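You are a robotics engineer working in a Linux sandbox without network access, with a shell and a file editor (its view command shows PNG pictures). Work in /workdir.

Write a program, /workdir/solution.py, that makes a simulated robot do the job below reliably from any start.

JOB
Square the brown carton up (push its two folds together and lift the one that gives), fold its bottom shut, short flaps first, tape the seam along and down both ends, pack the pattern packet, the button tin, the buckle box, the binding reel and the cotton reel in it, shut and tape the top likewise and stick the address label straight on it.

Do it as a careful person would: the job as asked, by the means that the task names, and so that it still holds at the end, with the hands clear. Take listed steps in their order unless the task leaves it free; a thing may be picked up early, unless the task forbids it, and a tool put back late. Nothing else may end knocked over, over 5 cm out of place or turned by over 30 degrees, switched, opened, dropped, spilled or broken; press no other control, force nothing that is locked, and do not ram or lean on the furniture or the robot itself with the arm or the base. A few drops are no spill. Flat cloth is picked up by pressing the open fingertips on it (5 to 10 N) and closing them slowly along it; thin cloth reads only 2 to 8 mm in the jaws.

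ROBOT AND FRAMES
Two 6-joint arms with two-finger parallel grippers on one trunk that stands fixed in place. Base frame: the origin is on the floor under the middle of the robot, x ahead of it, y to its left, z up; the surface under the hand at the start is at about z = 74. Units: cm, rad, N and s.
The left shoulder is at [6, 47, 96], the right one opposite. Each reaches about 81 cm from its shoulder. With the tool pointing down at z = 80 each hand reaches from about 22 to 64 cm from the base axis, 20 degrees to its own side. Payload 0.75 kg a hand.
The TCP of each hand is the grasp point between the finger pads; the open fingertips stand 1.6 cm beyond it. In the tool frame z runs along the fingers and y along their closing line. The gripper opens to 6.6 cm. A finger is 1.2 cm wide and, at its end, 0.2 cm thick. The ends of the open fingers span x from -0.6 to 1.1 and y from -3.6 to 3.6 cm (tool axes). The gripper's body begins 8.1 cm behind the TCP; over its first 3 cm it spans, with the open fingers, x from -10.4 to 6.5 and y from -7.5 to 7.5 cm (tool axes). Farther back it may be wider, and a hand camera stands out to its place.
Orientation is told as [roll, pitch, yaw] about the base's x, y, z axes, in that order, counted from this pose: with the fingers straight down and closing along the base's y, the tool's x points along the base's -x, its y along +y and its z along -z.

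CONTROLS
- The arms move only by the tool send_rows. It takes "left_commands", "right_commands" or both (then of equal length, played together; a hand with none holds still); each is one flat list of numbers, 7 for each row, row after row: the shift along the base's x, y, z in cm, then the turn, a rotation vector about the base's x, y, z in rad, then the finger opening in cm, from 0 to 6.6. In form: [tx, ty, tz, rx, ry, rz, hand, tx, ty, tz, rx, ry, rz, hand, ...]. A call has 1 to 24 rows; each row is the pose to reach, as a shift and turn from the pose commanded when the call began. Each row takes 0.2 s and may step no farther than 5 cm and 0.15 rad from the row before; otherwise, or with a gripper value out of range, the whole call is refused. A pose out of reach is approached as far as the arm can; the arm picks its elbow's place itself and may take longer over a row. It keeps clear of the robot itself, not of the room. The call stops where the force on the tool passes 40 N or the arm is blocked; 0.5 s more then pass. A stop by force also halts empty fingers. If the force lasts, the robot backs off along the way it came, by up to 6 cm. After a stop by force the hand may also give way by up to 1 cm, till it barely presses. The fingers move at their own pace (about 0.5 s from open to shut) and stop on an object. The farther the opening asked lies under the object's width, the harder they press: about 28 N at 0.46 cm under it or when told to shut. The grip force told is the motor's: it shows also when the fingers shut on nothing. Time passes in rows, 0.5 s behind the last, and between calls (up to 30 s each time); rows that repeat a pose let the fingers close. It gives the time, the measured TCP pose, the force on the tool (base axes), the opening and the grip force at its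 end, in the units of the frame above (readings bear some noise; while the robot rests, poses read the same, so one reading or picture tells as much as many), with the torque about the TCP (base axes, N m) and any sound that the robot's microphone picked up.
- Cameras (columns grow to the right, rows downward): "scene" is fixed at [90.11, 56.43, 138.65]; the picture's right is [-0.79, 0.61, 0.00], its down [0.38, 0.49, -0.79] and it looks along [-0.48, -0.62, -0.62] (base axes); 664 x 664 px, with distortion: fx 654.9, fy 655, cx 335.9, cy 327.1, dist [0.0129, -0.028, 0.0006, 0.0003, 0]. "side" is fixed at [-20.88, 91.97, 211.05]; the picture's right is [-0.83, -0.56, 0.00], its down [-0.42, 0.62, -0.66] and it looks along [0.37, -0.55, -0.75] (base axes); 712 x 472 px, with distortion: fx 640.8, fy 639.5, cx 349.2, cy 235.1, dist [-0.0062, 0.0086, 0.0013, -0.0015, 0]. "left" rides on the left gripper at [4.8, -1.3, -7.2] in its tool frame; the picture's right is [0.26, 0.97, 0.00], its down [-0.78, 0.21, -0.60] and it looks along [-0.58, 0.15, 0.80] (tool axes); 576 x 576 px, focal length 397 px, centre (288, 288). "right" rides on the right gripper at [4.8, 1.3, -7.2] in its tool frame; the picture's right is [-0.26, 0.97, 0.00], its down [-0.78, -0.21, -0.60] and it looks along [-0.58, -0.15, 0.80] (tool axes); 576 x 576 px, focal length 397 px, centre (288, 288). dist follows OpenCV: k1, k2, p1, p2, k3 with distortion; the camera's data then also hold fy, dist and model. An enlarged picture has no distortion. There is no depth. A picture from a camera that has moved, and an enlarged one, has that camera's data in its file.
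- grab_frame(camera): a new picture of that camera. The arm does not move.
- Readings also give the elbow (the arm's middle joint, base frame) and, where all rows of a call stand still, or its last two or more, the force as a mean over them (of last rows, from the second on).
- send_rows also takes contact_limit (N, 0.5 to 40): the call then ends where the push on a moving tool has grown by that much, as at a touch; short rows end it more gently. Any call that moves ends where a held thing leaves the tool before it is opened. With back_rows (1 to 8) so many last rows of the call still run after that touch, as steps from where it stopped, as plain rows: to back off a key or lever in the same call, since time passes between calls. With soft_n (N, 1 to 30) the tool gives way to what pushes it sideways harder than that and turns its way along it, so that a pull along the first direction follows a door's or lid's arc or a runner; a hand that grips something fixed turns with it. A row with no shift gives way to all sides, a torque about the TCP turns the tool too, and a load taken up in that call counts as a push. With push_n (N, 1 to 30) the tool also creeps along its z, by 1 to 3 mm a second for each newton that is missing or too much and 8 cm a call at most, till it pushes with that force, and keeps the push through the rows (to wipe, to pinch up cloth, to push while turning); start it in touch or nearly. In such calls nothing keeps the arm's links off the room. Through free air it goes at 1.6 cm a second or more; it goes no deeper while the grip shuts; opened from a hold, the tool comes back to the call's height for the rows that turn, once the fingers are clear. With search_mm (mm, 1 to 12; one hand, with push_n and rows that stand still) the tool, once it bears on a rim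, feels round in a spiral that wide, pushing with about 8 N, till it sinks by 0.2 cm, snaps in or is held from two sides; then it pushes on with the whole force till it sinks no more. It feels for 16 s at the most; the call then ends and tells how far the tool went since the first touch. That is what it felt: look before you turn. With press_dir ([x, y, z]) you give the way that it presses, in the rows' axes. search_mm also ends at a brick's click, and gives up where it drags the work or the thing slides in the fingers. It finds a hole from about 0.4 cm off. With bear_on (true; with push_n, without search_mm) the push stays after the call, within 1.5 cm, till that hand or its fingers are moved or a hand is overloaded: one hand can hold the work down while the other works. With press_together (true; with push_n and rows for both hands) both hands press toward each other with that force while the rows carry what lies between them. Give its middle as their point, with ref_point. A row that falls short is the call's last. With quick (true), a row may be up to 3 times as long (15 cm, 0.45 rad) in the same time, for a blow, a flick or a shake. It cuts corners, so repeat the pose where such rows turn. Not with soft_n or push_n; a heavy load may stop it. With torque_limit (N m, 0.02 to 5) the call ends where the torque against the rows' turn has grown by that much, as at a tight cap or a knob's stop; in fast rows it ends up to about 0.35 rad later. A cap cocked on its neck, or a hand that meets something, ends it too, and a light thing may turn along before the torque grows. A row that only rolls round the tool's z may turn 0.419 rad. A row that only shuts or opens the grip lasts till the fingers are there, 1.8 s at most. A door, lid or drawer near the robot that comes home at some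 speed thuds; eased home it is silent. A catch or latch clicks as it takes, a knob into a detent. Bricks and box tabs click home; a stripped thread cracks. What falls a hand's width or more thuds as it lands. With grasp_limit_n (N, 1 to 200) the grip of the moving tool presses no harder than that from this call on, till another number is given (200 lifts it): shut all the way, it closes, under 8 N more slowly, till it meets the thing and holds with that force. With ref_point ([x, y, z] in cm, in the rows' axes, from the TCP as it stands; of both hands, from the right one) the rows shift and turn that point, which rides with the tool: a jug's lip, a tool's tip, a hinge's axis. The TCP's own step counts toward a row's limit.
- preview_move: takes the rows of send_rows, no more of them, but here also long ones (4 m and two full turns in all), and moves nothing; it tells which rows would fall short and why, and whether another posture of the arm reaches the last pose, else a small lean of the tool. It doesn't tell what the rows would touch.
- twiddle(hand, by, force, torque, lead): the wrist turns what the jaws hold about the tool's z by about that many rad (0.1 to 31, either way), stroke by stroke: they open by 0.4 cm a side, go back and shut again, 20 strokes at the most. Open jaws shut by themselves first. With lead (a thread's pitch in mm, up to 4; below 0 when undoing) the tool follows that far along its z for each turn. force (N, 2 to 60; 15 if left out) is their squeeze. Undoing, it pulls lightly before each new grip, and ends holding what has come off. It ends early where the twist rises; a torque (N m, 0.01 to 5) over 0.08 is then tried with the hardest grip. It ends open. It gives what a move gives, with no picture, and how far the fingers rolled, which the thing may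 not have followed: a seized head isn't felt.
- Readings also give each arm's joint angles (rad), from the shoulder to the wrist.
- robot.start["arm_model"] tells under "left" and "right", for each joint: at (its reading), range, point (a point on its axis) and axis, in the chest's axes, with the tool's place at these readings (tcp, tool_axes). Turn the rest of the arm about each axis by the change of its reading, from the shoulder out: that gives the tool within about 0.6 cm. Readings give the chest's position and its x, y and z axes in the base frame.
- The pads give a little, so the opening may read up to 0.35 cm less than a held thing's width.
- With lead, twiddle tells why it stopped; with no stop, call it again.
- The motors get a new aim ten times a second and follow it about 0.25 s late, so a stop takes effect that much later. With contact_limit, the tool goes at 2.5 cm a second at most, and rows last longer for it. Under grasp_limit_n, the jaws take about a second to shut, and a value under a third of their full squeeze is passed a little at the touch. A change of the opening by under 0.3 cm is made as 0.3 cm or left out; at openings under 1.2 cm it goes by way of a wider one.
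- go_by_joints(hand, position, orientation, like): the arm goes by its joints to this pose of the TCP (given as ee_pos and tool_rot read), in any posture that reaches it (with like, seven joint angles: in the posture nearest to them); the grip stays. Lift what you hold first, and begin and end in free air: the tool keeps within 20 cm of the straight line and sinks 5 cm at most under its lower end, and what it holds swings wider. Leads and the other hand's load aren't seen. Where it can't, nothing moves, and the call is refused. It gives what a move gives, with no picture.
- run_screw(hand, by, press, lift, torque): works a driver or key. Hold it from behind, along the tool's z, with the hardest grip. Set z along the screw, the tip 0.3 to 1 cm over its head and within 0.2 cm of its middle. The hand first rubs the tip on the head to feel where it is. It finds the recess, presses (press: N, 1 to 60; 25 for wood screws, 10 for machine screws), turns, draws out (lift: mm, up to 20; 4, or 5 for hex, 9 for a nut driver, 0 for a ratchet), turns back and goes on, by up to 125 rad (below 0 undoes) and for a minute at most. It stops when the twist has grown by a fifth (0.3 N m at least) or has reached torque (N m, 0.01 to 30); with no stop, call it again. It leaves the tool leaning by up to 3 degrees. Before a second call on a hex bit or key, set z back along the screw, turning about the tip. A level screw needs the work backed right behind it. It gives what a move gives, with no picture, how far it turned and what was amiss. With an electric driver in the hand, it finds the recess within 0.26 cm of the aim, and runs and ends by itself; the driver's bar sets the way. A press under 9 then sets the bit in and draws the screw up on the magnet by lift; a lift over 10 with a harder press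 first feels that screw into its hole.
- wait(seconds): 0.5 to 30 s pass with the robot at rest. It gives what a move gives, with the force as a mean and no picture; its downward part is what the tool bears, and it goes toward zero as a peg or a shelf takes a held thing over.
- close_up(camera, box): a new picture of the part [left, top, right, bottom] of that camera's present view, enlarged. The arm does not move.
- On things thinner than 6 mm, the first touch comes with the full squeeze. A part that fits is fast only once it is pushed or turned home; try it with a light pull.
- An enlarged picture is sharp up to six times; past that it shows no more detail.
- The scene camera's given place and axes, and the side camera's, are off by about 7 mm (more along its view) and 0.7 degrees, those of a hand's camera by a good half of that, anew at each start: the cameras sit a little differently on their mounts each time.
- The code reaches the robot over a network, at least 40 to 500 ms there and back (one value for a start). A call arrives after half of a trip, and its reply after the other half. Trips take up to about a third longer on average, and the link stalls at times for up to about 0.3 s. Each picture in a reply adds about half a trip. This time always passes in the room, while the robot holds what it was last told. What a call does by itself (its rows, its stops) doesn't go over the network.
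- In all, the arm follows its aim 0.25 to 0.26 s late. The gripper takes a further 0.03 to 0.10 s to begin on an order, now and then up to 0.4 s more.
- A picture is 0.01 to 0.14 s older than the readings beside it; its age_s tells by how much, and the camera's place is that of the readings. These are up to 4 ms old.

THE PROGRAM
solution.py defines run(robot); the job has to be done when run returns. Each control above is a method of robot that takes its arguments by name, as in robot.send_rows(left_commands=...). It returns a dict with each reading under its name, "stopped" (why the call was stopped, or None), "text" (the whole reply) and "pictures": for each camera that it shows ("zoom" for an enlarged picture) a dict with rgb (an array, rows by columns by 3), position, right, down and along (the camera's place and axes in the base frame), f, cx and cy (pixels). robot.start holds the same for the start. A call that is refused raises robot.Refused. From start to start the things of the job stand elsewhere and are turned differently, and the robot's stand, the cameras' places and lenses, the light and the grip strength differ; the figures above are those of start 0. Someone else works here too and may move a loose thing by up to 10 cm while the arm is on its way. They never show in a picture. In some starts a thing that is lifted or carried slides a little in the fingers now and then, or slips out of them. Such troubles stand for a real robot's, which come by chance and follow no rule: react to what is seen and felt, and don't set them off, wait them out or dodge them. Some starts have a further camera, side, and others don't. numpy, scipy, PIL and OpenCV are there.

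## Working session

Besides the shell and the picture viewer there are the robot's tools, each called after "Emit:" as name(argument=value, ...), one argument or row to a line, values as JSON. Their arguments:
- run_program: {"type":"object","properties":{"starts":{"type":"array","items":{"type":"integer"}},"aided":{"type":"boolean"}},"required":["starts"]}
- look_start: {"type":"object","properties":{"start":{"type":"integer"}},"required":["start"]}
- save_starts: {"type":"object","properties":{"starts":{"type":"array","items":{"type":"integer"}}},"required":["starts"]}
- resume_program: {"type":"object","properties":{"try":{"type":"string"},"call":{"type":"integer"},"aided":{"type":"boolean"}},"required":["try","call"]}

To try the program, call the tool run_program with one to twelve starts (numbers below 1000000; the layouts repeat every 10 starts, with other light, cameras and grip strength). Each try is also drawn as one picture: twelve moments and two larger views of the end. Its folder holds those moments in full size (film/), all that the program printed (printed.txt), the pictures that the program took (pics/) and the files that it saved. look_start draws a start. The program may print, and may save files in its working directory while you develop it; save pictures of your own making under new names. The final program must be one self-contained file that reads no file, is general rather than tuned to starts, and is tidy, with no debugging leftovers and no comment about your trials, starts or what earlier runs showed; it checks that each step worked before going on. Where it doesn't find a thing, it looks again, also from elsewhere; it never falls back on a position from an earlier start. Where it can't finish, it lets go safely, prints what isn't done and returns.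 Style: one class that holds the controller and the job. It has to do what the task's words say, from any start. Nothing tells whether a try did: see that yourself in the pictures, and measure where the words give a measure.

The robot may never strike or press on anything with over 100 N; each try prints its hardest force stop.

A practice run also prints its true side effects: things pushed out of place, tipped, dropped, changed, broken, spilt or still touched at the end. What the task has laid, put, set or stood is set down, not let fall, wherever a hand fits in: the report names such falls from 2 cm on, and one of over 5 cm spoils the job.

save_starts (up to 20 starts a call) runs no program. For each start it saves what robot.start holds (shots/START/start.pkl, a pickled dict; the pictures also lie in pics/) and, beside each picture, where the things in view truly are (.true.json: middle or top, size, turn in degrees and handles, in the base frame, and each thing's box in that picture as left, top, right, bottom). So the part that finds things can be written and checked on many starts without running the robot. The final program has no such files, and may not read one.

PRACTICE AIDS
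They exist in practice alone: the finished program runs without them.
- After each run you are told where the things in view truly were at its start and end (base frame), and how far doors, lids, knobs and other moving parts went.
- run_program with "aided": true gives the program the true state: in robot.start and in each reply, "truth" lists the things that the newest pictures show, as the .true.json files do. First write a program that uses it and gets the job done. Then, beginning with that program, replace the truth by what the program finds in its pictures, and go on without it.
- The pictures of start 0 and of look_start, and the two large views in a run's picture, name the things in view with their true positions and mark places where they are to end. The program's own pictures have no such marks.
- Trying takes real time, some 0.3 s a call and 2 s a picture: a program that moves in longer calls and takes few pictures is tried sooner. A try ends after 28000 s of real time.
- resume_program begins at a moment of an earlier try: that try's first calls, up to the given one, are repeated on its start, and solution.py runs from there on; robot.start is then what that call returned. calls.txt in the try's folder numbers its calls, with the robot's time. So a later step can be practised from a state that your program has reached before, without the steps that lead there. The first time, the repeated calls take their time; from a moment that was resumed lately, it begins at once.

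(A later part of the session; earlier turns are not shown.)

```bash
cd /workdir && cat src/10_motion.py src/20_look.py
```

```text
class Packer:
    """The controller and the job."""

    def __init__(self, robot):
        self.robot = robot
        self.reply = robot.start
        self.sent, self.aim, self.planned, self.push, self.load = {}, {}, {}, {}, {}
        self.slip, self.offset = ({h: np.zeros(6) for h in HANDS} for _ in range(2))
        for h in HANDS:
            self.adopt(h, anew=True)
        self.gap, self.lost, self.picked = {h: OPEN for h in HANDS}, set(), []
        self.blocks = {"stand": (vec(0, 0, 0), heading(0), 18, 70, 84), "far side": (vec(82, 0, 0), heading(0), 18, 35, 101)}
        self.white, self.mount, self.lens = {}, {}, {}
        for camera, picture in robot.start["pictures"].items():
            view = self.seen(camera, picture)
            self.mount[camera] = np.zeros(6)
            self.lens[camera] = SimpleNamespace(origin=view.origin, axes=view.axes, f=view.f, centre=view.centre, size=view.light.shape[::-1])
        self.fixed = [camera for camera in self.lens if camera not in HANDS]
        self.free = self.rim = self.along = self.shear = self.flaps = self.grasp = self.gun = self.taped = None

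    # ---------------------------------------------------------------- moving the arms

    def joints(self, hand):
        """The true joint angles: those that are read, and their offsets."""
        return np.delete(vec(*self.reply[hand + "_joint angles"]), 2) + self.offset[hand]

    def pose(self, hand):
        return forward(hand, self.joints(hand))

    def tips(self, hand, edge=0.0, side=0.0):
        p, R = self.pose(hand)
        return p + R @ vec(MIDDLE + edge, side, TIP)

    def adopt(self, hand, anew=False):
        """Take the measured pose as the aim, so that the next move starts free of strain."""
        q = self.planned[hand] = self.joints(hand)
        self.aim[hand], self.push[hand] = forward(hand, q), np.zeros(6)
        if anew:
            self.sent[hand] = forward(hand, q - self.offset[hand] - 0.87 * yielding(hand, q)[0])

    def order(self, hand, q, force):
        """The pose to ask for so that the soft joints come to rest at q and exert the force."""
        droop, give = yielding(hand, q)
        lead = give @ force - droop
        self.slip[hand] = np.clip(self.slip[hand] + (q - self.planned[hand]) / 0.002, -1, 1)
        self.planned[hand] = q
        lead += 0.9 * self.slip[hand] * (FRICTION[0] / 1000 + FRICTION[1] * np.abs(lead))
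        return forward(hand, np.clip(q + lead - self.offset[hand], JOINT_RANGE[:, 0] + 0.01, JOINT_RANGE[:, 1] - 0.01))

    @staticmethod
    def between(starts, ends, step, angle):
        """Poses on straight lines from each hand's start to its end, as many as the longest way needs."""
        swings = {h: rotvec(ends[h][1] @ starts[h][1].T) for h in ends}
        count = int(np.ceil(max(1, *(max(np.linalg.norm(ends[h][0] - starts[h][0]) / step, np.linalg.norm(swings[h]) / angle)
                                     for h in ends))))
        return [(f, {h: (starts[h][0] + (ends[h][0] - starts[h][0]) * f, rotation(swings[h] * f) @ starts[h][1]) for h in ends})
                for f in np.arange(1, count + 1) / count]

    def send(self, rows, **options):
        """Play rows of (place, axes, opening) for each hand; False if the robot stopped on the way."""
        for first in range(0, len(rows), 24):
            part = rows[first:first + 24]
            commands = {h + "_commands": [float(x) for p, R, gap in (row[h] for row in part)
                                          for x in (*(p - self.sent[h][0]), *rotvec(R @ self.sent[h][1].T), gap)] for h in part[0]}
            self.reply = self.robot.send_rows(**commands, **options)
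            short = [int(re.search(r"\d+", why).group()) for name, why in self.reply.items() if "out of reach" in name]
            for h, (p, R, gap) in part[min(short, default=0) - 1].items():
                self.sent[h], self.gap[h] = (p, R), gap
                if short or self.reply["stopped"]:
                    self.adopt(h, anew=bool(self.reply["stopped"]))
                    self.lost.add(h)
            if short or self.reply["stopped"]:
                return False
        return True

    def drive(self, plans, step=4.0, **options):
        """Pass through waypoints of (joint angles, opening, force) in straight lines."""
        rows, last = [], dict(self.sent)
        for points in zip(*plans.values()):
            points = dict(zip(plans, points))
            goals = {h: forward(h, points[h][0]) for h in plans}
            begin = dict(self.planned)
            for f, poses in self.between(self.aim, goals, step, 0.135):
                orders = {h: self.order(h, nearest_posture(h, *poses[h], begin[h] + (q - begin[h]) * f),
                                        self.push[h] + (force - self.push[h]) * f) for h, (q, gap, force) in points.items()}
                rows += [{h: (*row[h], points[h][1]) for h in plans} for _, row in self.between(last, orders, 4.95, 0.148)]
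                last = orders
            for h in plans:
                self.aim[h], self.push[h] = goals[h], points[h][2]
        return self.send(rows, **options)

    def waypoint(self, hand, near, p=None, R=None, gap=None, force=None):
        p = self.aim[hand][0] if p is None else p
        R = self.aim[hand][1] if R is None else R
        return (nearest_posture(hand, p, R, near), self.gap[hand] if gap is None else gap,
                np.zeros(6) if force is None else np.pad(force, (0, 6 - len(force))))

    def follow(self, step=4.0, options=None, **paths):
        """Move one or both hands in straight lines through lists of (place, axes[, opening[, force]])."""
        plans = {}
        for h, path in paths.items():
            plans[h], near = [], self.planned[h]
            for goal in path:
                plans[h].append(self.waypoint(h, near, *goal))
                near = plans[h][-1][0]
        return self.drive(plans, step, **(options or {}))

    def move(self, step=4.0, options=None, **goals):
        return self.follow(step, options, **{h: [goal] for h, goal in goals.items()})

    def shifted(self, hand, by, gap=None):
        return self.aim[hand][0] + by, self.aim[hand][1], gap

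    def headroom(self, hand, p, R, margin=2.0, floor=TABLE + CLUTTER):
        """How far a hand at this pose has to rise to be clear of the table and of what stands on it."""
        points = p + np.vstack([OUTLINE, *self.load.get(hand, ())]) @ R.T
        need = floor + margin - points[:, 2].min()
        for centre, way, half_length, half_width, top in self.blocks.values():
            d = points - centre
            over = (np.abs(d @ way) < half_length + margin) & (np.abs(d @ np.cross(UP, way)) < half_width + margin)
            if over.any():
                need = max(need, top + margin - points[over, 2].min())
        return max(need, 0.0)

    def swing(self, rising=True, **goals):
        """Go to poses along straight lines of the joints, rising over what is in the way."""
        for h, goal in goals.items():
            if self.planned[h][4] < 0:
                self.rewind(h, *goal[:2])
            elif h in self.lost:
                self.rewind(h, *self.pose(h))
        plans, parts = {}, np.linspace(0, 1, 41)
        for h, (p, R, *rest) in goals.items():
            q0, q1 = self.planned[h], postures(h, p, R)[0]
            line = [q0 + (q1 - q0) * f for f in parts]
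            poses = [forward(h, q) for q in line]
            need = np.array([self.headroom(h, *pose) for pose in poses]) * rising
            rise = np.maximum((need - 25 * np.abs(parts[:, None] - parts)).max(axis=1), 0)
            path = [q0] + [nearest_posture(h, pose[0] + UP * dz, pose[1], q) for q, pose, dz in zip(line, poses, rise)] + [q1]
            poses = [forward(h, q) for q in path]
            rows = [max(np.linalg.norm(b[0] - a[0]) / 4.2, np.linalg.norm(rotvec(b[1] @ a[1].T)) / 0.128, 1e-6)
                    for a, b in zip(poses, poses[1:])]
            plans[h] = (np.array(path), np.cumsum([0] + rows), rest[0] if rest and rest[0] is not None else self.gap[h])
        count = int(np.ceil(max(rows[-1] for _, rows, _ in plans.values())))
        return self.drive({h: [(vec(*(np.interp(f * rows[-1], rows, joint) for joint in path.T)), gap, np.zeros(6))
                               for f in np.arange(1, count + 1) / count] for h, (path, rows, gap) in plans.items()}, 4.9)

    def rewind(self, hand, p, R, posture=0):
        """Go through free air to a pose, with the wrist bent down (posture 0) or up (1); a long way is gone in two halves."""
        def go(q):
            q = q - self.offset[hand] - yielding(hand, q)[0]
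            p, R = forward(hand, q)
            angles = Rotation.from_matrix(R @ np.diag([-1.0, 1.0, -1.0])).as_euler("xyz")
            self.reply = self.robot.go_by_joints(hand=hand, position=p.tolist(), orientation=angles.tolist(),
                                                 like=np.insert(q, 2, 0).tolist())
            self.adopt(hand)
            self.sent[hand] = (p, R)

        start, end = self.joints(hand), postures(hand, p, R)[posture]
        if np.abs(end - start).max() > 1:
            with suppress(self.robot.Refused):
                go((start + end) / 2)
        go(end)
        self.lost.discard(hand)

    def lag(self, hand):
        """From where a hand is to where it should be."""
        return self.aim[hand][0] - self.pose(hand)[0]

    def settle(self, *hands, within=0.25):
        """Correct what the free hands are still off their aims."""
        off = {h: self.lag(h) for h in hands}
        late = [h for h in hands if np.linalg.norm(off[h]) > within]
        for h in late:
            self.sent[h] = (self.sent[h][0] - off[h] * np.interp(np.linalg.norm(off[h]), [0.4, 1.2], [0.7, 1]), self.sent[h][1])
        if late:
            self.drive({h: [(self.planned[h], self.gap[h], self.push[h])] for h in late})

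    def grip(self, hand, gap, **options):
        return self.drive({hand: [(self.planned[hand], gap, self.push[hand])]}, **options)

    def land(self, **goals):
        """Lower the fingertips to rest lightly on the table at these poses."""
        self.move(0.8, **{h: (p - UP * 0.45, R) for h, (p, R) in goals.items()})
        for h in goals:
            self.adopt(h)

    def bear(self, hand, force):
        """Press down on what lies under the fingertips, and go on doing so until the hand is moved."""
        self.send([{hand: (*self.sent[hand], self.gap[hand])}] * 6, push_n=force, press_dir=[0, 0, -1], bear_on=True)

    # ---------------------------------------------------------------- looking

    def seen(self, camera, picture):
        """A picture as a view from its camera's given place; a hand camera's is told in tool axes."""
        rgb, f, centre = picture["rgb"], picture["f"], vec(picture["cx"], picture["cy"])
        if "dist" in picture:
            lens = [np.array([[f, 0, centre[0]], [0, fy, centre[1]], [0, 0, 1]]) for fy in (picture["fy"], f)]
            rgb = cv2.undistort(rgb, lens[0], vec(*picture["dist"]), None, lens[1])
        light, red, yellow, self.white[camera] = tones(rgb, self.white.get(camera))
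        axes = Rotation.from_matrix(np.transpose([picture["right"], picture["down"], picture["along"]])).as_matrix()
        view = SimpleNamespace(origin=vec(*picture["position"]), axes=axes, f=f, centre=centre, light=light, red=red, yellow=yellow)
        if camera in HANDS:
            view.joints = self.joints(camera) - self.offset[camera]
            if camera in self.lens:
                view.origin, view.axes = self.lens[camera].origin, self.lens[camera].axes
            else:
                R = Rotation.from_euler("xyz", self.reply[camera + "_tool_rot"]).as_matrix() @ np.diag([-1.0, 1.0, -1.0])
                view.origin, view.axes = (view.origin - self.reply[camera + "_ee_pos"]) @ R, R.T @ axes
        return view

    def snap(self, camera, target=None, reach=20):
        """A new view; a fixed camera's is enlarged to what lies within reach of a target."""
        if camera in HANDS or target is None:
            return self.seen(camera, self.robot.grab_frame(camera=camera)["pictures"][camera])
        lens = self.lens[camera]
        half = min(reach * lens.f / np.linalg.norm(target - lens.origin), min(lens.size) / 2 - 1)
        middle = np.clip(project(lens, target), half, vec(*lens.size) - half)
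        box = [int(x) for x in (*(middle - half), *(middle + half))]
        return self.seen(camera, self.robot.close_up(camera=camera, box=box)["pictures"]["zoom"])

    def view(self, camera, target=None, reach=20):
        """A new view from the camera's true place; what the arms hide is NaN."""
        view, solids = moved(self.snap(camera, target, reach), self.mount[camera]), []
        if camera in HANDS:
            view = carried(view, *self.pose(camera))
        for hand in HANDS:
            p, R = self.pose(hand)
            body = [part.reshape(-1, 3) for part in np.split(OUTLINE.reshape(2, -1, 3), [4, 8, 13], axis=1)[1:] if hand != camera]
            solids += [p + part @ R.T for part in body + fingers(self.reply[hand + "_finger_gap"], 7)]
            solids.append(np.vstack([joint + CUBE * 4.5 for joint in (p - R[:, 2] * HAND, self.reply[hand + "_elbow"])]))
        hidden = grown(covered(view, solids), 9 if camera in HANDS else 4)
        view.light[hidden] = view.red[hidden] = view.yellow[hidden] = np.nan
        return view

    def outlooks(self, hand, target, near=24, far=42):
        """Poses within easy reach from which a hand's camera has a target in sight above the fingers, the nearest first."""
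        lens, chance, poses = self.lens[hand], np.random.default_rng(0), []
        for _ in range(900):
            along = turn(heading(chance.uniform(0, 360)), chance.uniform(0, 42)) @ -UP
            right = unit(np.cross(heading(chance.uniform(0, 360)), along))
            R = turn(right, -chance.uniform(10, 22)) @ np.transpose([right, np.cross(along, right), along]) @ lens.axes.T
            p = target - along * chance.uniform(near, far) - R @ lens.origin
            q = postures(hand, p, R)[0]
            if 28 < stretch(hand, p, R) < 58 and room(q) > 0.25 and q[4] > 0.45 and abs(q[3]) < 1.3 and not self.headroom(hand, p, R):
                poses.append((np.abs(q - self.planned[hand]).sum(), q))
        return [q for _, q in sorted(poses, key=lambda pose: pose[0])]

    @staticmethod
    def varied(postures, count):
        """The first of some postures, and those that differ most from the ones taken before."""
        taken = postures[:1]
        while 0 < len(taken) < count:
            taken.append(max(postures, key=lambda q: min(np.linalg.norm((q - other) * (3, 3, 3, 1.5, 1.5, 0.7)) for other in taken)))
        return taken

    def park(self, *hands):
        """Take hands up and aside, out of the way and out of the fixed cameras' sight."""
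        self.swing(**{h: (vec(32, -MIRROR[h] * 52, 108), tool_axes(-UP, heading(90))) for h in hands})

    def find(self, sought, hand, around, reach=35, ruled_out=()):
        """Roughly where a thing lies and how it is turned, from the fixed cameras and, failing those, from a hand's."""
        views = [self.view(camera, around, reach) for camera in self.fixed]
        region = np.linalg.norm(GRID - around[:2], axis=2) < reach
        for spot in ruled_out:
            region &= np.linalg.norm(GRID - spot, axis=2) > 4
        for tries, q in enumerate(self.varied(self.outlooks(hand, around, 30, 45), 5) + [None]):
            place, shown = search(views, sought, region)
            self.note(f"search {sought.name} {place} {shown:.2f}")
            if shown > max(0.4 - 0.1 * tries, 0.15):
                return place
            if q is not None:
                self.swing(**{hand: forward(hand, q)})
                views.append(self.view(hand))
        raise RuntimeError(f"the {sought.name} is not to be seen")

    def close_in(self, sought, hand, place, approach, cameras=()):
        """Bring a hand up to a thing until its camera shows the thing just where it is expected; gives x, y, yaw and height."""
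        height, misses = sought.shape.__defaults__, []
        for _ in range(6):
            approach(*place[:3])
            around = vec(*place[:2], sought.height)
            views = [self.view(camera, around) for camera in (hand, *cameras)]
            x, against, length = match(views, sought.masks, sought.shape, [[*place[:3], *height]], [3, 3, 15, 0.3], (1.2, 4, 12))
            if against > 0.25 or length < 6:
                self.park(hand)
                misses.append(place[:2])
                place = self.find(sought, hand, around, 25, misses[1:])
            elif np.linalg.norm((x - [*place[:3], 0]) * (1, 1, 0.1, 0)) > 2:
                place = x
            else:
                return x
        raise RuntimeError(f"the {sought.name} cannot be made out from close by")

    def still_there(self, sought, hand, place, cameras=()):
        """Whether a thing still lies where it was seen, now that the hand is about to take it."""
        views = [self.view(camera, vec(*place[:2], sought.height)) for camera in (hand, *cameras)]
        x, against, length = match(views, sought.masks, sought.shape, [place], [1, 1, 5, 0.2], (1.2,))
        return against < 0.3 and length > 3 and np.linalg.norm(x[:2] - place[:2]) < 1.1

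    def calibrate(self):
        """From many views of the flat carton, learn the errors of both arms and of all cameras, and where the table is free."""
        for _ in range(3):
            self.park(*HANDS)
            carton = self.find(FLAT_CARTON, "left", vec(42, 0, TABLE))
            middle, series = vec(*carton[:2], TABLE) - heading(carton[2]) * WIDE / 2, {}
            before = {camera: self.snap(camera, middle, 26) for camera in self.fixed}
            for hand in HANDS:
                series[hand] = []
                for q in sorted(self.varied(self.outlooks(hand, middle, 27), 7), key=lambda q: q[5]):
                    self.swing(**{hand: (*forward(hand, q), OPEN)})
                    series[hand].append(self.snap(hand))
                self.park(hand)
            carton, errors, against = arm_errors(series, carton)
            mounts = {camera: camera_error([before[camera], self.snap(camera, middle, 26)], lying(*carton)) for camera in self.fixed}
            self.note(f"calibrated {carton} {against:.3f} {errors['left'][:6]} {errors['right'][:6]} {vec(*(100 * m[1] for m in mounts.values()))}")
            if against < 0.06 and min(doubt for _, doubt in mounts.values()) < 0.1:
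                break
        else:
            raise RuntimeError("the views of the flat carton do not agree")
        self.fixed = [camera for camera in self.fixed if mounts[camera][1] < 0.1]
        self.mount.update({camera: mounts[camera][0] for camera in self.fixed})
        maps = []
        for hand in HANDS:
            self.offset[hand], self.mount[hand] = np.radians(errors[hand][:6]), errors[hand][6:]
            self.adopt(hand)
            for view in series[hand]:
                view = carried(moved(view, self.mount[hand]), *forward(hand, view.joints + self.offset[hand]))
                maps.append(overhead(view, (view.light > 0.6) | card_masks(view)[0], TABLE + 0.5))
        free = (np.nansum(maps, axis=0) > 0.35 * np.isfinite(maps).sum(axis=0)) | (GRID[..., 0] < 32)
        free = cleaned(~cleaned(~free), 6)
        self.free = (distances(~free) - distances(free)) * STEP
        self.rim, self.along = vec(*carton[:2], TABLE), heading(carton[2])

    def clearance(self, points):
        """How far places on the table are from what lies on it beside the carton."""
        return mapped(self.free, points) - STEP / 2

    def locate(self, shape, guesses, spread, hands=(), reach=22):
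        """Fit a shape of the carton to new pictures; the hands named go and look too if those leave a doubt."""
        middle = np.mean(shape(*guesses[0]), axis=(0, 1))
        views = [self.view(camera, middle, reach) for camera in self.fixed]
        looks = [(hand, q) for hand in hands for q in self.varied(self.outlooks(hand, middle, 34, 46), 2)]
        for hand, q in looks + [(None, None)]:
            x, against, length = match(views, card_masks, shape, guesses, spread, (2.5, 6, 14))
            if against < 0.1 and length > 25:
                return x
            if hand:
                self.swing(**{hand: forward(hand, q)})
                views.append(self.view(hand))
                self.park(hand)
        raise RuntimeError("the carton is not as it should be")

    def sight(self, flaps=None, hands=(), slack=2.0):
        """Look where the standing carton is now; its upper flaps are about as told: far, left, near, right."""
        guess = [*self.rim[:2], azimuth(self.along), self.shear, *(self.flaps if flaps is None else flaps)]
        x = self.locate(standing(self.rim[2]), [guess], [slack, slack, 4 * slack, 5 * slack, 10, 10, 10, 10], hands)
        self.place(vec(*x[:2], self.rim[2]), x[2], x[3], x[4:])

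    def place(self, rim, yaw, shear, flaps):
        """Keep in mind where the carton stands, and keep the hands' ways clear of it."""
        self.rim, self.along, self.shear, self.flaps = rim, heading(yaw), shear, vec(*flaps)
        lean = np.maximum(-sind(self.flaps), 0).reshape(2, 2).max(axis=0) * FLAP
        self.blocks["carton"] = (rim, self.along, LONG / 2 + lean[1] + abs(cosd(shear)) * WIDE / 2, WIDE / 2 + lean[0],
                                 rim[2] + FLAP * cosd(self.flaps).max())
```

```bash
cd /workdir && cat src/40_turn.py src/85_job.py
```

```text
    # ---------------------------------------------------------------- flaps

    @staticmethod
    def endwise(hand, out, lean, aside=0.0):
        """Tool axes: closing line along `out`, the hand leaning back toward `out` and by `aside` toward its camera."""
        camera = np.cross(out, UP) * MIRROR[hand]
        return tool_axes(-UP - out * np.tan(np.radians(lean)) - camera * np.tan(np.radians(aside)), -out * MIRROR[hand])

    def near_hinge(self):
        """The middle of the crease of the long flap on the robot's side."""
        return self.rim + heading(azimuth(self.along) + 180 - self.shear) * WIDE / 2

    def anchor(self, hand):
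        """Pinch the long flap on the robot's side."""
        own, roll = -self.along * MIRROR[hand], turn(self.along, self.flaps[2])
        hinge = self.near_hinge() + np.cross(UP, self.along) * CARD / 2
        R = roll @ tool_axes(-UP * cosd(25) - own * sind(25), np.cross(own, UP))
        spot = hinge + roll @ UP * 4.8 + own * 1.5
        self.swing(**{hand: (spot + roll @ UP * 5, R, OPEN)})
        self.move(2, **{hand: (spot, R)})
        self.grip(hand, 0)
        self.note(f"anchor gap {self.reply[hand + '_finger_gap']}")

    def fold_short(self, hand):
        """Fold in the short flap on a hand's side, starting next to the corner that is held; False if it jams."""
        out = -self.along * MIRROR[hand]
        side = np.cross(UP, out) * MIRROR[hand]
        corner = self.near_hinge() + out * LONG / 2 + np.cross(self.along, UP) * WIDE / 2 - UP * 0.4

        def push(angle, clear=0.0, force=4.0):
            along, normal = UP * cosd(angle) - out * sind(angle), out * cosd(angle) + UP * sind(angle)
            R = self.endwise(hand, out, 28, np.interp(angle, [35, 90], [-12, 8]))
            spot = corner + side * np.interp(angle, [35, 80], [-5.8, 1.5]) + along * np.interp(angle, [30, 90], [6.2, 5.5])
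            return (*at_tip(spot + normal * (CARD + clear), R), 0, -normal * force)

        self.swing(**{hand: push(0, 5, 0)[:3]})
        self.move(**{hand: push(0, 3, 0)})
        self.settle(hand)
        self.follow(1.5, **{hand: [push(0, 0, 0)] + [push(a) for a in (0, 10, 20, 30)]})
        self.note("30", corner)
        self.follow(1.5, **{hand: [push(a) for a in range(40, 91, 10)]})
        self.note("90", corner)
        folded = self.follow(1.5, **{hand: [push(a, 0, 6) for a in np.linspace(100, 135, 6)]})
        self.note("over", corner)
        self.follow(2, **{hand: [push(a, 0, 0) for a in (120, 100, 80, 60)] + [push(60, 9, 0)]})
        self.note("let", corner)
        return folded

    def fold_shorts(self):
        """Fold in both short flaps at once."""
        def push(angle, clear=0.0, force=0.0):
            return [self.on_flap(rim + out * LONG / 2 - UP * 0.4, out, angle, self.endwise(hand, out, 28), np.interp(angle, [30, 90], [6.2, 5.5]),
                                 clear, force=force) for hand, out in zip(HANDS, (along, -along))]

        rim, along = self.rim, self.along
        self.swing(**{h: goal[:3] for h, goal in zip(HANDS, push(0, 4))})
        self.both([push(0)] + [push(a, 0, 4) for a in range(0, 91, 10)], 1.5)
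        self.note("90", rim)
        self.both([push(a, 0, 6) for a in np.linspace(100, 130, 4)], 1.5)
        self.note("over", rim)
        self.both([push(a) for a in (120, 100, 80, 60)] + [push(60, 7)], 2)
        self.note("let", rim)

    def draw_round(self, place, yaw):
        """Slide the carton to a place and a direction by the flap that the right hand pinches."""
        (p, R), centre, along = self.aim["right"], self.rim, self.along
        turns = [(f, turn(UP, (yaw - azimuth(along)) * f)) for f in np.linspace(0, 1, 10)]
        self.follow(2, right=[(centre + (place - centre) * vec(f, f, 0) + T @ (p - centre) + UP * 0.2, T @ R) for f, T in turns])
        self.grip("right", 3.2)
        self.move(right=self.shifted("right", self.aim["right"][1][:, 2] * -7))
        self.place(vec(*place[:2], centre[2]), yaw, self.shear, self.flaps)

    def on_flap(self, hinge, out, angle, R, radius, clear=0.0, gap=0.0, force=0.0):
        """Fingertips on the outer face of a flap that is folded in by `angle`."""
        along, normal = UP * cosd(angle) - out * sind(angle), out * cosd(angle) + UP * sind(angle)
        return (*at_tip(hinge + along * radius + normal * (CARD + clear), R), gap, -normal * force)

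    def fold_long(self, splay=0.0):
        """Hold the short flaps flat and fold the long ones over them; the left hand stays on those, a finger on each."""
        rim, along, across = self.rim, self.along, np.cross(self.along, UP)
        hinge = rim + across * (WIDE + CARD) / 2 + along * 7.5
        seam = along

        def astride(angle, radius, gap, down=0.0, out=0.0, lever=0.0):
            roll = turn(seam, -angle)
            R = roll @ tool_axes(-seam * sind(48) - UP * cosd(48), np.cross(seam, UP))
            return (*at_tip(hinge + seam * out + roll @ UP * radius + across * lever * sind(splay), R), gap, -UP * down)

        def press(height, force=0.0):
            R = tool_axes(along * sind(34) - UP * cosd(34), -across)
            return (*at_tip(rim - along * 6.5 - across * 2.5 + UP * height, R), 0, -UP * force)

        def near(angle, clear=0.0, force=0.0):
            R = turn(along, -10) @ tool_axes(along * sind(33) - UP * cosd(33), -across)
            return self.on_flap(rim - across * WIDE / 2 + along * 0.5, -across, angle, R, np.interp(angle, [50, 90], [6, 5.3]), clear, force=force)

        def far(angle, clear=0.0, force=0.0):
            R = turn(UP, 12) @ tool_axes(-along * sind(40) - UP * cosd(40), across)
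            return self.on_flap(rim + across * WIDE / 2 + along * 6.7, across, angle, R, np.interp(angle, [50, 90], [6, 5.3]), clear, force=force)

        self.swing(right=press(8)[:3], left=astride(0, 7, OPEN, 0, 7, 7)[:3])
        self.move(2, right=press(4), left=astride(0, 4, OPEN, 0, 0, 5.5))
        self.follow(1.2, right=[press(4), press(3), press(-0.3, 5)], left=[astride(0, 4, 3.2, 0, 0, 4), astride(0, 3, 3.2, 0, 0, 1.5), astride(0, 0, 3.2, 6)])
        self.follow(1.5, left=[astride(a, a / 27, 3.2, 6) for a in (11, 22, 33)] + [astride(33, 1.6, gap, 4) for gap in (1.5, 0, 0)]
                    + [astride(a, 1.6, 0, 7) for a in (41, 49)])
        self.note("49", rim, 18)
        for _ in range(3):
            self.move(right=self.shifted("right", UP * 10.5))
            with suppress(RuntimeError):
                self.sight([49, 85, -splay, 85])
            rim, along, across, more = self.rim, self.along, np.cross(self.along, UP), 0.0
            p, R, gap, _ = near(-splay, 3)
            self.follow(right=[(p + UP * 5.5, R, gap), (p, R), near(-splay)])
            for angles in ((0, 10, 20), (30, 40, 50), (62, 76, 90)):
                forces = [np.interp(a, [0, 15, 90], [3, 6, 10]) + more for a in angles]
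                self.follow(1.2, right=[near(a, 0, f) for a, f in zip(angles, forces)],
                            left=[(*astride(49, 1.6, 0)[:3], -UP * 4 - across * f * cosd(a)) for a, f in zip(angles, forces)])
                more = np.clip(more + 1.5 * (self.lag("right") - self.lag("left")) @ across, 0, 6)
                self.note(f"near {more:.1f}", rim, 18)
            if self.lag("right")[2] < 0.9:
                break
        else:
            raise RuntimeError("the near long flap is not under the fingers")
        self.follow(1.5, left=[astride(46, 2, 0), astride(33, 2, 0), astride(33, 2.5, 2), astride(30, 5, 2, 0, 7)])
        self.note("off", rim, 18)
        p, R, gap, _ = far(10, 3)
        self.follow(left=[(p + along * 7 + UP * 2, R, 0), (p, R)])
        angles = (15, 30, 45, 60, 75, 90)
        forces = np.interp(angles, [15, 45, 90], [1, 5, 11])
        self.follow(1.2, left=[far(a, 0, f) for a, f in zip(angles, forces)],
                    right=[(*near(90)[:3], -UP * 14 + across * f * cosd(a) / 2) for a, f in zip(angles, forces)])
        self.note("far90", rim, 18)
        p, R, _, force = far(90, 0, 11)
        tip = p + R[:, 2] * TIP
        self.follow(1.0, left=[(*at_tip(tip, turn(along, roll) @ R, 0, gap / 2), gap, force * more)
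                               for roll, gap, more in ((14, 0, 1), (14, 1.5, 1), (14, 3, 1), (14, 4.6, 1), (7, 4.6, 1.1), (0, 4.6, 1.3))])
        self.move(right=self.shifted("right", UP * 6 - along * 6 - across * 6))
        self.place(rim, azimuth(along), self.shear, [90] * 4)
        self.note("held", rim, 18)
        self.sight(hands=["right"])
        if self.flaps.min() < 70:
            raise RuntimeError("the flaps are not shut")

    def fold_bottom(self):
        """Fold the short flaps one by one while the other hand holds the tube, then the long ones."""
        for hand, other, flap in (("right", "left", 3), ("left", "right", 1)):
            self.anchor(other)
            self.sight()
            for _ in range(3):
                folded = self.fold_short(hand)
                self.park(hand)
                self.flaps[flap], self.shear = 66 if folded else 30, 92
                self.sight(hands=[hand])
                if folded and self.flaps[flap] > 35:
                    break
            else:
                raise RuntimeError("a short flap does not stay folded")
            if other == "left":
                self.grip(other, 4)
                self.move(left=self.shifted(other, UP * 6 + self.along * 12))
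                self.sight(hands=[hand])
        self.draw_round(vec(39, -5, 0), 146)
        self.sight(hands=["left"])
        self.fold_long()

    # ---------------------------------------------------------------- the job

    def steps(self):
        return [("find the carton", self.calibrate), ("square the carton up", self.square), ("fold the bottom shut", self.fold_bottom),
                ("tape the bottom", self.tape), ("turn the carton over", self.turn_over), ("pack the goods", self.pack),
                ("shut the top", self.shut_top), ("tape the top", self.tape), ("stick the label on", self.label)]

    def let_go(self):
        """Put the tape gun back if it is in the hand, open both hands and take them clear."""
        if "right" in self.load:
            with suppress(Exception):
                self.return_gun()
        for hand in HANDS:
            with suppress(Exception):
                self.adopt(hand)
                self.grip(hand, OPEN)
                self.move(2, **{hand: self.shifted(hand, UP * 4 - self.aim[hand][1][:, 2] * 6)})
                self.park(hand)

    def work(self):
        steps = self.steps()
        for done, (_, step) in enumerate(steps):
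            try:
                step()
            except Exception as why:
                self.let_go()
                print(f"Stopped: {why}. Not done: {'; '.join(name for name, _ in steps[done:])}.")
                return
        print("The carton is packed, taped and labelled.")
```

```bash
cd /workdir && cat src/50_tape.py src/60_flip.py
```

```text
    # ---------------------------------------------------------------- taping

    @staticmethod
    def gun_grasp(tilt):
        return tool_axes(vec(sind(tilt), 0, -cosd(tilt)), vec(0, -1, 0))

    def holding(self, point, G, at=np.zeros(3), force=np.zeros(3), bear=1.0):
        """The right hand's pose that brings a spot of the gun to a point, with the gun's axes G, and its push there."""
        tilt, forth, up = self.grasp
        handle = HANDLE + vec(forth, 0, up)
        return (point + G @ (handle - at), G @ self.gun_grasp(tilt), None,
                wrench(force, G @ (at - handle)) + wrench(UP * 4 * bear, G @ (vec(3, 0, 0) - handle)))

    def held_gun(self, pose, grasp):
        """The gun's middle and axes with the right hand at a pose."""
        G = pose[1] @ self.gun_grasp(grasp[0]).T
        return pose[0] - G @ (HANDLE + vec(grasp[1], 0, grasp[2])), G

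    def roller(self, pose):
        centre, G = self.held_gun(pose, self.grasp)
        return centre + G @ ROLLER

    def over_gun(self, x, y, yaw, rise, bear=1.0):
        """The pose for the gun at its resting place or above it, as little askew as the forearm's range allows."""
        def pose(askew, rise):
            G = turn(UP, yaw + askew) @ turn(vec(0, -1, 0), np.interp(rise, [2, 12], [0, 18]) + 45 - self.grasp[0])
            return self.holding(vec(x, y, TABLE + 3.8 + rise) + turn(UP, yaw) @ HANDLE, G, HANDLE, bear=bear)

        def cost(askew):
            rolls = vec(*(postures("right", *pose(askew, rise)[:2])[0][3] for rise in (0, 12)), now if abs(now) > 2.5 else np.nan)
            return abs(askew - 0.1) + 99 * (np.abs(rolls[:2] - self.offset["right"][3]).max() > 2.93 or np.nanmax(rolls) - np.nanmin(rolls) > 3)

        now = self.planned["right"][3]
        return pose(min(range(-15, 16), key=cost), rise)

    def swing_gun(self, goal):
        """Carry the gun between its resting place and the carton, by way of a high pose well off the carton."""
        roll = (self.planned["right"][3] + postures("right", *goal[:2])[0][3]) / 2
        for pose in (forward("right", vec(0.1 - 0.2 * roll, -0.25, 1.85, roll, 0.9, 0)), goal[:2]):
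            self.swing(False, right=pose)

    def sight_gun(self):
        """Look how the gun sits in the right hand."""
        def shape(*grasp):
            return gun_solids(*self.held_gun(self.pose("right"), grasp))

        views = [self.view(camera, self.pose("right")[0], 20) for camera in ("right", *self.fixed)]
        grasp, against, length = match(views, gun_masks, shape, [self.grasp], [4, 0.7, 0.5], (1.5, 5))
        if self.reply["right_finger_gap"] < 1.2:
            raise RuntimeError("the tape gun has left the hand")
        if against < 0.3 and length > 5:
            self.grasp = grasp
        self.load["right"] = [(GUN_OUTLINE - HANDLE - vec(self.grasp[1], 0, self.grasp[2])) @ self.gun_grasp(self.grasp[0])]

    def take_gun(self):
        def approach(*place):
            self.swing(right=(*self.over_gun(*place, 10)[:2], OPEN))

        def caught():
            return 1.7 < self.reply["right_finger_gap"] < 2.8

        for _ in range(4):
            self.grasp = vec(45, 0, 0)
            place = self.close_in(TAPE_GUN, "right", self.gun, approach, self.fixed)
            self.gun = place[:3]
            self.move(2, right=self.over_gun(*self.gun, 2.5, 0))
            self.settle("right")
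            if self.still_there(TAPE_GUN, "right", place, self.fixed):
                self.move(1.5, right=self.over_gun(*self.gun, 0, 0))
                self.grip("right", 0)
            self.note(f"gun gap {self.reply['right_finger_gap']} q {self.joints('right')}")
            if caught():
                self.follow(1.5, right=[self.over_gun(*self.gun, rise) for rise in (2, 12)])
            if caught():
                break
            self.grip("right", OPEN)
            self.move(2, right=self.over_gun(*self.gun, 10, 0))
        else:
            raise RuntimeError("the tape gun's handle is not caught")
        self.grasp[0] += 8
        self.sight_gun()

    def return_gun(self):
        self.swing_gun(self.over_gun(*self.gun, 12))
        self.sight_gun()
        self.follow(2, right=[self.over_gun(*self.gun, rise) for rise in (12, 2)])
        self.settle("right")
        self.follow(0.7, right=[self.over_gun(*self.gun, 0), self.over_gun(*self.gun, -0.3, 0)])
        self.note("gun down", vec(*self.gun[:2], 78), 18)
        self.grip("right", OPEN)
        del self.load["right"]
        self.follow(2, right=[self.over_gun(*self.gun, rise, 0) for rise in (2, 12)])

    def roll_tape(self):
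        """Roll the tape up the right end, along the seam and down the left end, while the left hand holds the flaps down.

        False if a bare stretch was not heard to take tape."""
        top, way, bare = self.rim + UP * 0.25, self.along, not self.taped
        across, half, miss, heard = np.cross(way, UP), LONG / 2 + CARD, np.zeros(3), []

        def on(a, z, facing, lean, force=0.0, clear=0.0):
            """The roller at the carton's outline, `a` along and `z` above the top's middle; the handle leans ahead by `lean`."""
            normal = UP * cosd(facing) + way * sind(facing)
            nose = -UP * cosd(lean) - way * sind(lean)
            G = np.column_stack([nose, np.cross(nose, across), -across])
            # The arm lags to one side while the handle swings ahead.
            lead = across * 0.65 * (a > 0 and facing == 0)
            return self.holding(top + way * a + UP * z + normal * (ROLLER_RADIUS + clear) + miss + lead, G, ROLLER, -normal * force)

        def roll(*stops):
            """Pass the stops, and make up for what the gun gives in the grip as it swings about the handle."""
            self.follow(1.0, right=[on(*stop) for stop in stops])
            heard.extend(re.findall("rip", self.reply.get("heard") or ""))
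            _, _, facing, _, force, *_ = stops[-1]
            normal, roller = UP * cosd(facing) + way * sind(facing), self.roller(self.pose("right"))
            off = roller - self.roller(self.aim["right"])
            lag = off @ normal * (force > 0)
            deeper = np.clip(1.2 * lag, max(-1.4, -2.6 - miss @ normal), 1.4)
            miss[:] += (normal - UP * 0.8 * (facing > 0)) * deeper - across * ((roller - top) @ across) / 2
            self.rolled(top, way, miss, off)
            if np.linalg.norm(off) > 4 or np.abs(miss).max() > 4 or self.reply["right_finger_gap"] < 1.2:
                raise RuntimeError("the tape gun does not follow the carton")
            return lag

        def align():
            """From the left hand, see how far the roller is beside the seam, bare or taped: the gun has turned so far in the jaws."""
            view, roller = self.view("left"), self.roller(self.pose("right"))
            warmth, line = view.red + view.yellow / 2, top + np.outer(np.linspace(3, 8, 12) + max((roller - top) @ way, -half), way)
            seam, depth = max(stripe(view, -np.log(view.light) / 2, line, across, 0.3), stripe(view, warmth, line, across, 4.8), key=lambda s: s[1])
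            strip, height = stripe(view, warmth, roller + np.outer(np.linspace(0, 2, 6), UP), across, 4.8)
            self.kept("left", [view], f"seam {seam:.2f} {depth:.2f} strip {strip:.2f} {height:.2f}")
            if min(height, depth) > 0.2:
                self.grasp[0] += np.degrees((strip - seam) / (ROLLER - HANDLE)[0])

        def lay(facing, force, *spots):
            """Press the roller on at one spot and roll it to the others; again and harder, until tape is heard to pay out."""
            for harder in (0, 2, 4) if bare else (2,):
                stops, heard[:] = [(a, z, facing, lean, force + harder) for a, z, lean in spots], []
                for _ in range(4):
                    if roll(stops[0]) > -0.45:
                        break
                for stop in stops[1:]:
                    roll(stop)
                if heard or not bare or harder == 4:
                    return bool(heard) or not bare
                roll((*stops[-1][:4], 0, 2), (*stops[0][:4], 0, 2))

        self.swing_gun(on(-half, 2, -90, -10, 0, 3))
        self.sight_gun()
        self.move(right=on(-half, 2, -90, -10, 0, 2))
        self.settle("right")
        self.bear("left", 20)
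        align()
        roll((-half, 1, -90, -10, 0, 2), (-half, -5.2, -90, -10, 0, 2), (-half, -5.2, -90, -10, 0, 1))
        whole = lay(-90, 6, (-half, -5.2, -10), (-half, -3.7, -10))
        roll((-half, -1, -90, -10, 6))
        roll((-half, 1, -90, -10, 2), (-half, 2.5, -90, -8, 0))
        miss -= way * (miss @ way) * 0.7
        align()
        roll((1.2 - half, 0, 0, 0, 0, 1.3), (1.2 - half, 0, 0, 0, 0, 0.5))
        if not lay(0, 9, (1.2 - half, 0, 0), (-7, 0, 8), (-3, 0, 10)):
            raise RuntimeError("the tape does not take on the seam")
        align()
        level, self.taped = miss[2], True
        self.move(left=self.shifted("left", UP * 4 + way * 3))
        self.settle("left")
        spot, R = self.rim + across * 6 + way * 4, self.leaning(-across, 32)
        self.follow(left=[(*at_tip(spot + UP * 4 + way * 3, R), OPEN), at_tip(spot + UP * 1.05, R)])
        self.bear("left", 20)
        roll((-3, 0, 0, 10, 0, 0.7))
        whole &= lay(0, 9, (-2.5, 0, 12), (3, 0, 30), (half - 2.5, 0, 50))
        for beyond in (2.2, 3.4, 4.6):
            if roll((half + beyond, 0, 0, 55, 8)) < -1.45:
                break
        miss += UP * (level - miss[2]) + way * (beyond - 2.2 - miss @ way / 2)
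        roll((half, -2.2, 90, 55, 0, 1))
        whole &= lay(90, 5, (half, -2.2, 55), (half, -3.7, 55), (half, -5.5, 55))
        roll((half, -5.5, 90, 50, 0, 3), (half, -4, 90, 40, 0, 7))
        miss[:] = 0
        roll((half, 5, 90, 30, 0, 7), (half - 6, 11, 90, 25, 0, 2))
        return whole

    def shows_tape(self):
        """Whether tape is seen all along the seam and on both ends."""
        def contrast(view, spot, normal):
            pixels = project(view, spot + np.outer([-5, -1, 1, 5], np.cross(self.along, UP))).astype(int)
            if unit(view.origin - spot) @ normal < 0.2 or (pixels < 0).any() or (pixels >= view.light.shape[::-1]).any():
                return np.nan
            tints = np.array([image[pixels[:, 1], pixels[:, 0]] for image in (view.red, view.yellow, np.log(view.light))])
            return np.abs(tints[:, 1:3, None] - tints[:, None, ::3]).sum(axis=0).min()

        top, views, ends = self.rim + UP * 0.25, [self.view(camera, self.rim) for camera in self.fixed], {}
        for hand in HANDS:
            out = -self.along * MIRROR[hand]
            edge = top + out * (LONG / 2 + CARD)
            ends[hand] = [(edge - UP * z, out) for z in (1.6, 3.7)]
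            look = max(self.outlooks(hand, edge, 20, 34), key=lambda q: unit(carried(self.lens[hand], *forward(hand, q)).origin - edge) @ out)
            self.swing(**{hand: forward(hand, look)})
            views.append(self.view(hand))
            self.park(hand)
        seam = [(top + self.along * a, UP) for a in np.arange(-10, 10.1, 1.25)]
        right, left, seam = (np.fmax.reduce([[contrast(view, *spot) for spot in spots] for view in views]) for spots in (ends["right"], ends["left"], seam))
        self.kept("tape", views, f"{[(10 * s).round(1) for s in (right, seam, left)]}")
        return not ((right < 0.06).any() or (left < 0.12).any() or (seam < 0.13).sum() > 1)

    def tape(self):
        """Tape the seam and both ends, and go over them again if a stretch stays bare."""
        self.taped = False
        for _ in range(3):
            if self.taped:
                R = turn(UP, 12) @ tool_axes(-self.along * sind(40) - UP * cosd(40), np.cross(self.along, UP))
                self.swing(left=(*at_tip(self.rim + self.along * 6.7 + UP * 4, R), 4.6))
                self.move(1.5, left=at_tip(self.rim + self.along * 6.7 + UP * CARD, R))
            self.take_gun()
            try:
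                whole = self.roll_tape()
            except RuntimeError:
                self.note(f"TROUBLE in pass {traceback.format_exc()[-200:]}")
                whole = False
                self.adopt("right")
                self.move(2, right=self.shifted("right", UP * 12))
            if self.taped:
                self.move(left=self.shifted("left", UP * 8))
                self.settle("left")
                self.park("left")
            self.return_gun()
            self.park("right")
            self.sight([90] * 4, hands=HANDS if self.taped else ["right"])
            self.note(f"tape heard {whole}")
            if whole and self.shows_tape():
                return
        raise RuntimeError("the tape does not cover the seam and both ends")

    # ---------------------------------------------------------------- turning the carton over

    def packing_place(self):
        """A place within the left hand's reach that leaves it room between the carton and the goods."""
        def spare(place):
            left, right = (self.clearance(place + [(x, y) for x in (-WIDE / 2, 0, WIDE / 2)]).min() for y in (LONG / 2, -LONG / 2))
            return min(left - 7, right - 0.5, 0)

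        return max((vec(38 - step, -2 - 1.5 * step) for step in range(4)), key=spare)

    def turn_over(self, yaw=90):
        """Clamp two opposite corner edges in the open jaws and roll the carton half a turn about that diagonal."""
        place = self.packing_place()
        centre, along, side = self.rim, self.along, np.cross(self.along, UP)
        corner = along * (LONG / 2 + CARD) + side * (WIDE / 2 + CARD)
        start, end = vec(*centre[:2], TABLE + 10.3), vec(*place, TABLE + 7.6)
        high = vec(40, -4, TABLE + 20)
        swivel = (117 - azimuth(corner), yaw + azimuth(along) - 2 * azimuth(corner))

        def hug(middle, twist, roll, force=0.0, clear=0.0):
            B, hands = turn(UP, twist) @ turn(corner, roll), []
            for sign, tilt, aside in ((1, 25, -12), (-1, 40, 8)):
                out = turn(UP, aside) @ unit(along + side) * sign
                R = B @ tool_axes(-out * cosd(tilt * cosd(roll)) - UP * sind(tilt * cosd(roll)), np.cross(out, UP) * -sign)
                spot = corner * sign - turn(UP, 2 * aside) @ unit(along + side) * sign * OPEN / 2 + out * clear
                hands.append((*at_tip(middle + B @ spot, R), OPEN, B @ unit(corner) * -sign * force))
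            return hands

        left, right = hug(start + UP * 12, 0, 0, 0, 8)
        self.swing(right=right[:3])
        self.rewind("left", *left[:2], 1)
        self.both([hug(start, 0, 0, 0, 6)])
        self.settle(*HANDS)
        self.note("before", centre)
        self.both([hug(start, 0, 0, 0, 0), hug(start, 0, 0, 6), hug(start, 0, 0, 12)], 1.0)
        self.note("hug", centre)
        self.both([hug(start + (high - start) * f + UP * 2 * (f < 0.3), swivel[0] * f, 0, 12) for f in (0, 0.5, 1)], 2.0)
        self.note("up", high)
        self.both([hug(high, swivel[0], roll, 12) for roll in np.arange(7.5, 181, 7.5)])
        self.both([hug(high + (end + UP * 2 - high) * f, np.interp(f, [0, 1], swivel), 180, 12) for f in (0.3, 0.6, 1)], 2.5)
        self.note("low", end)
        self.both([hug(end - UP * 0.5, swivel[1], 180, 12), hug(end - UP * 0.5, swivel[1], 180, 0), hug(end + UP, swivel[1], 180, 0, 4)], 0.8)
        self.both([hug(end + UP * 12, swivel[1], 180, 0, 4.5)])
        self.note("down", end)
        self.place(vec(*place, TABLE + HIGH + 0.2), yaw, 90, [0] * 4)
        self.park(*HANDS)
        self.sight(hands=HANDS, slack=3)
```

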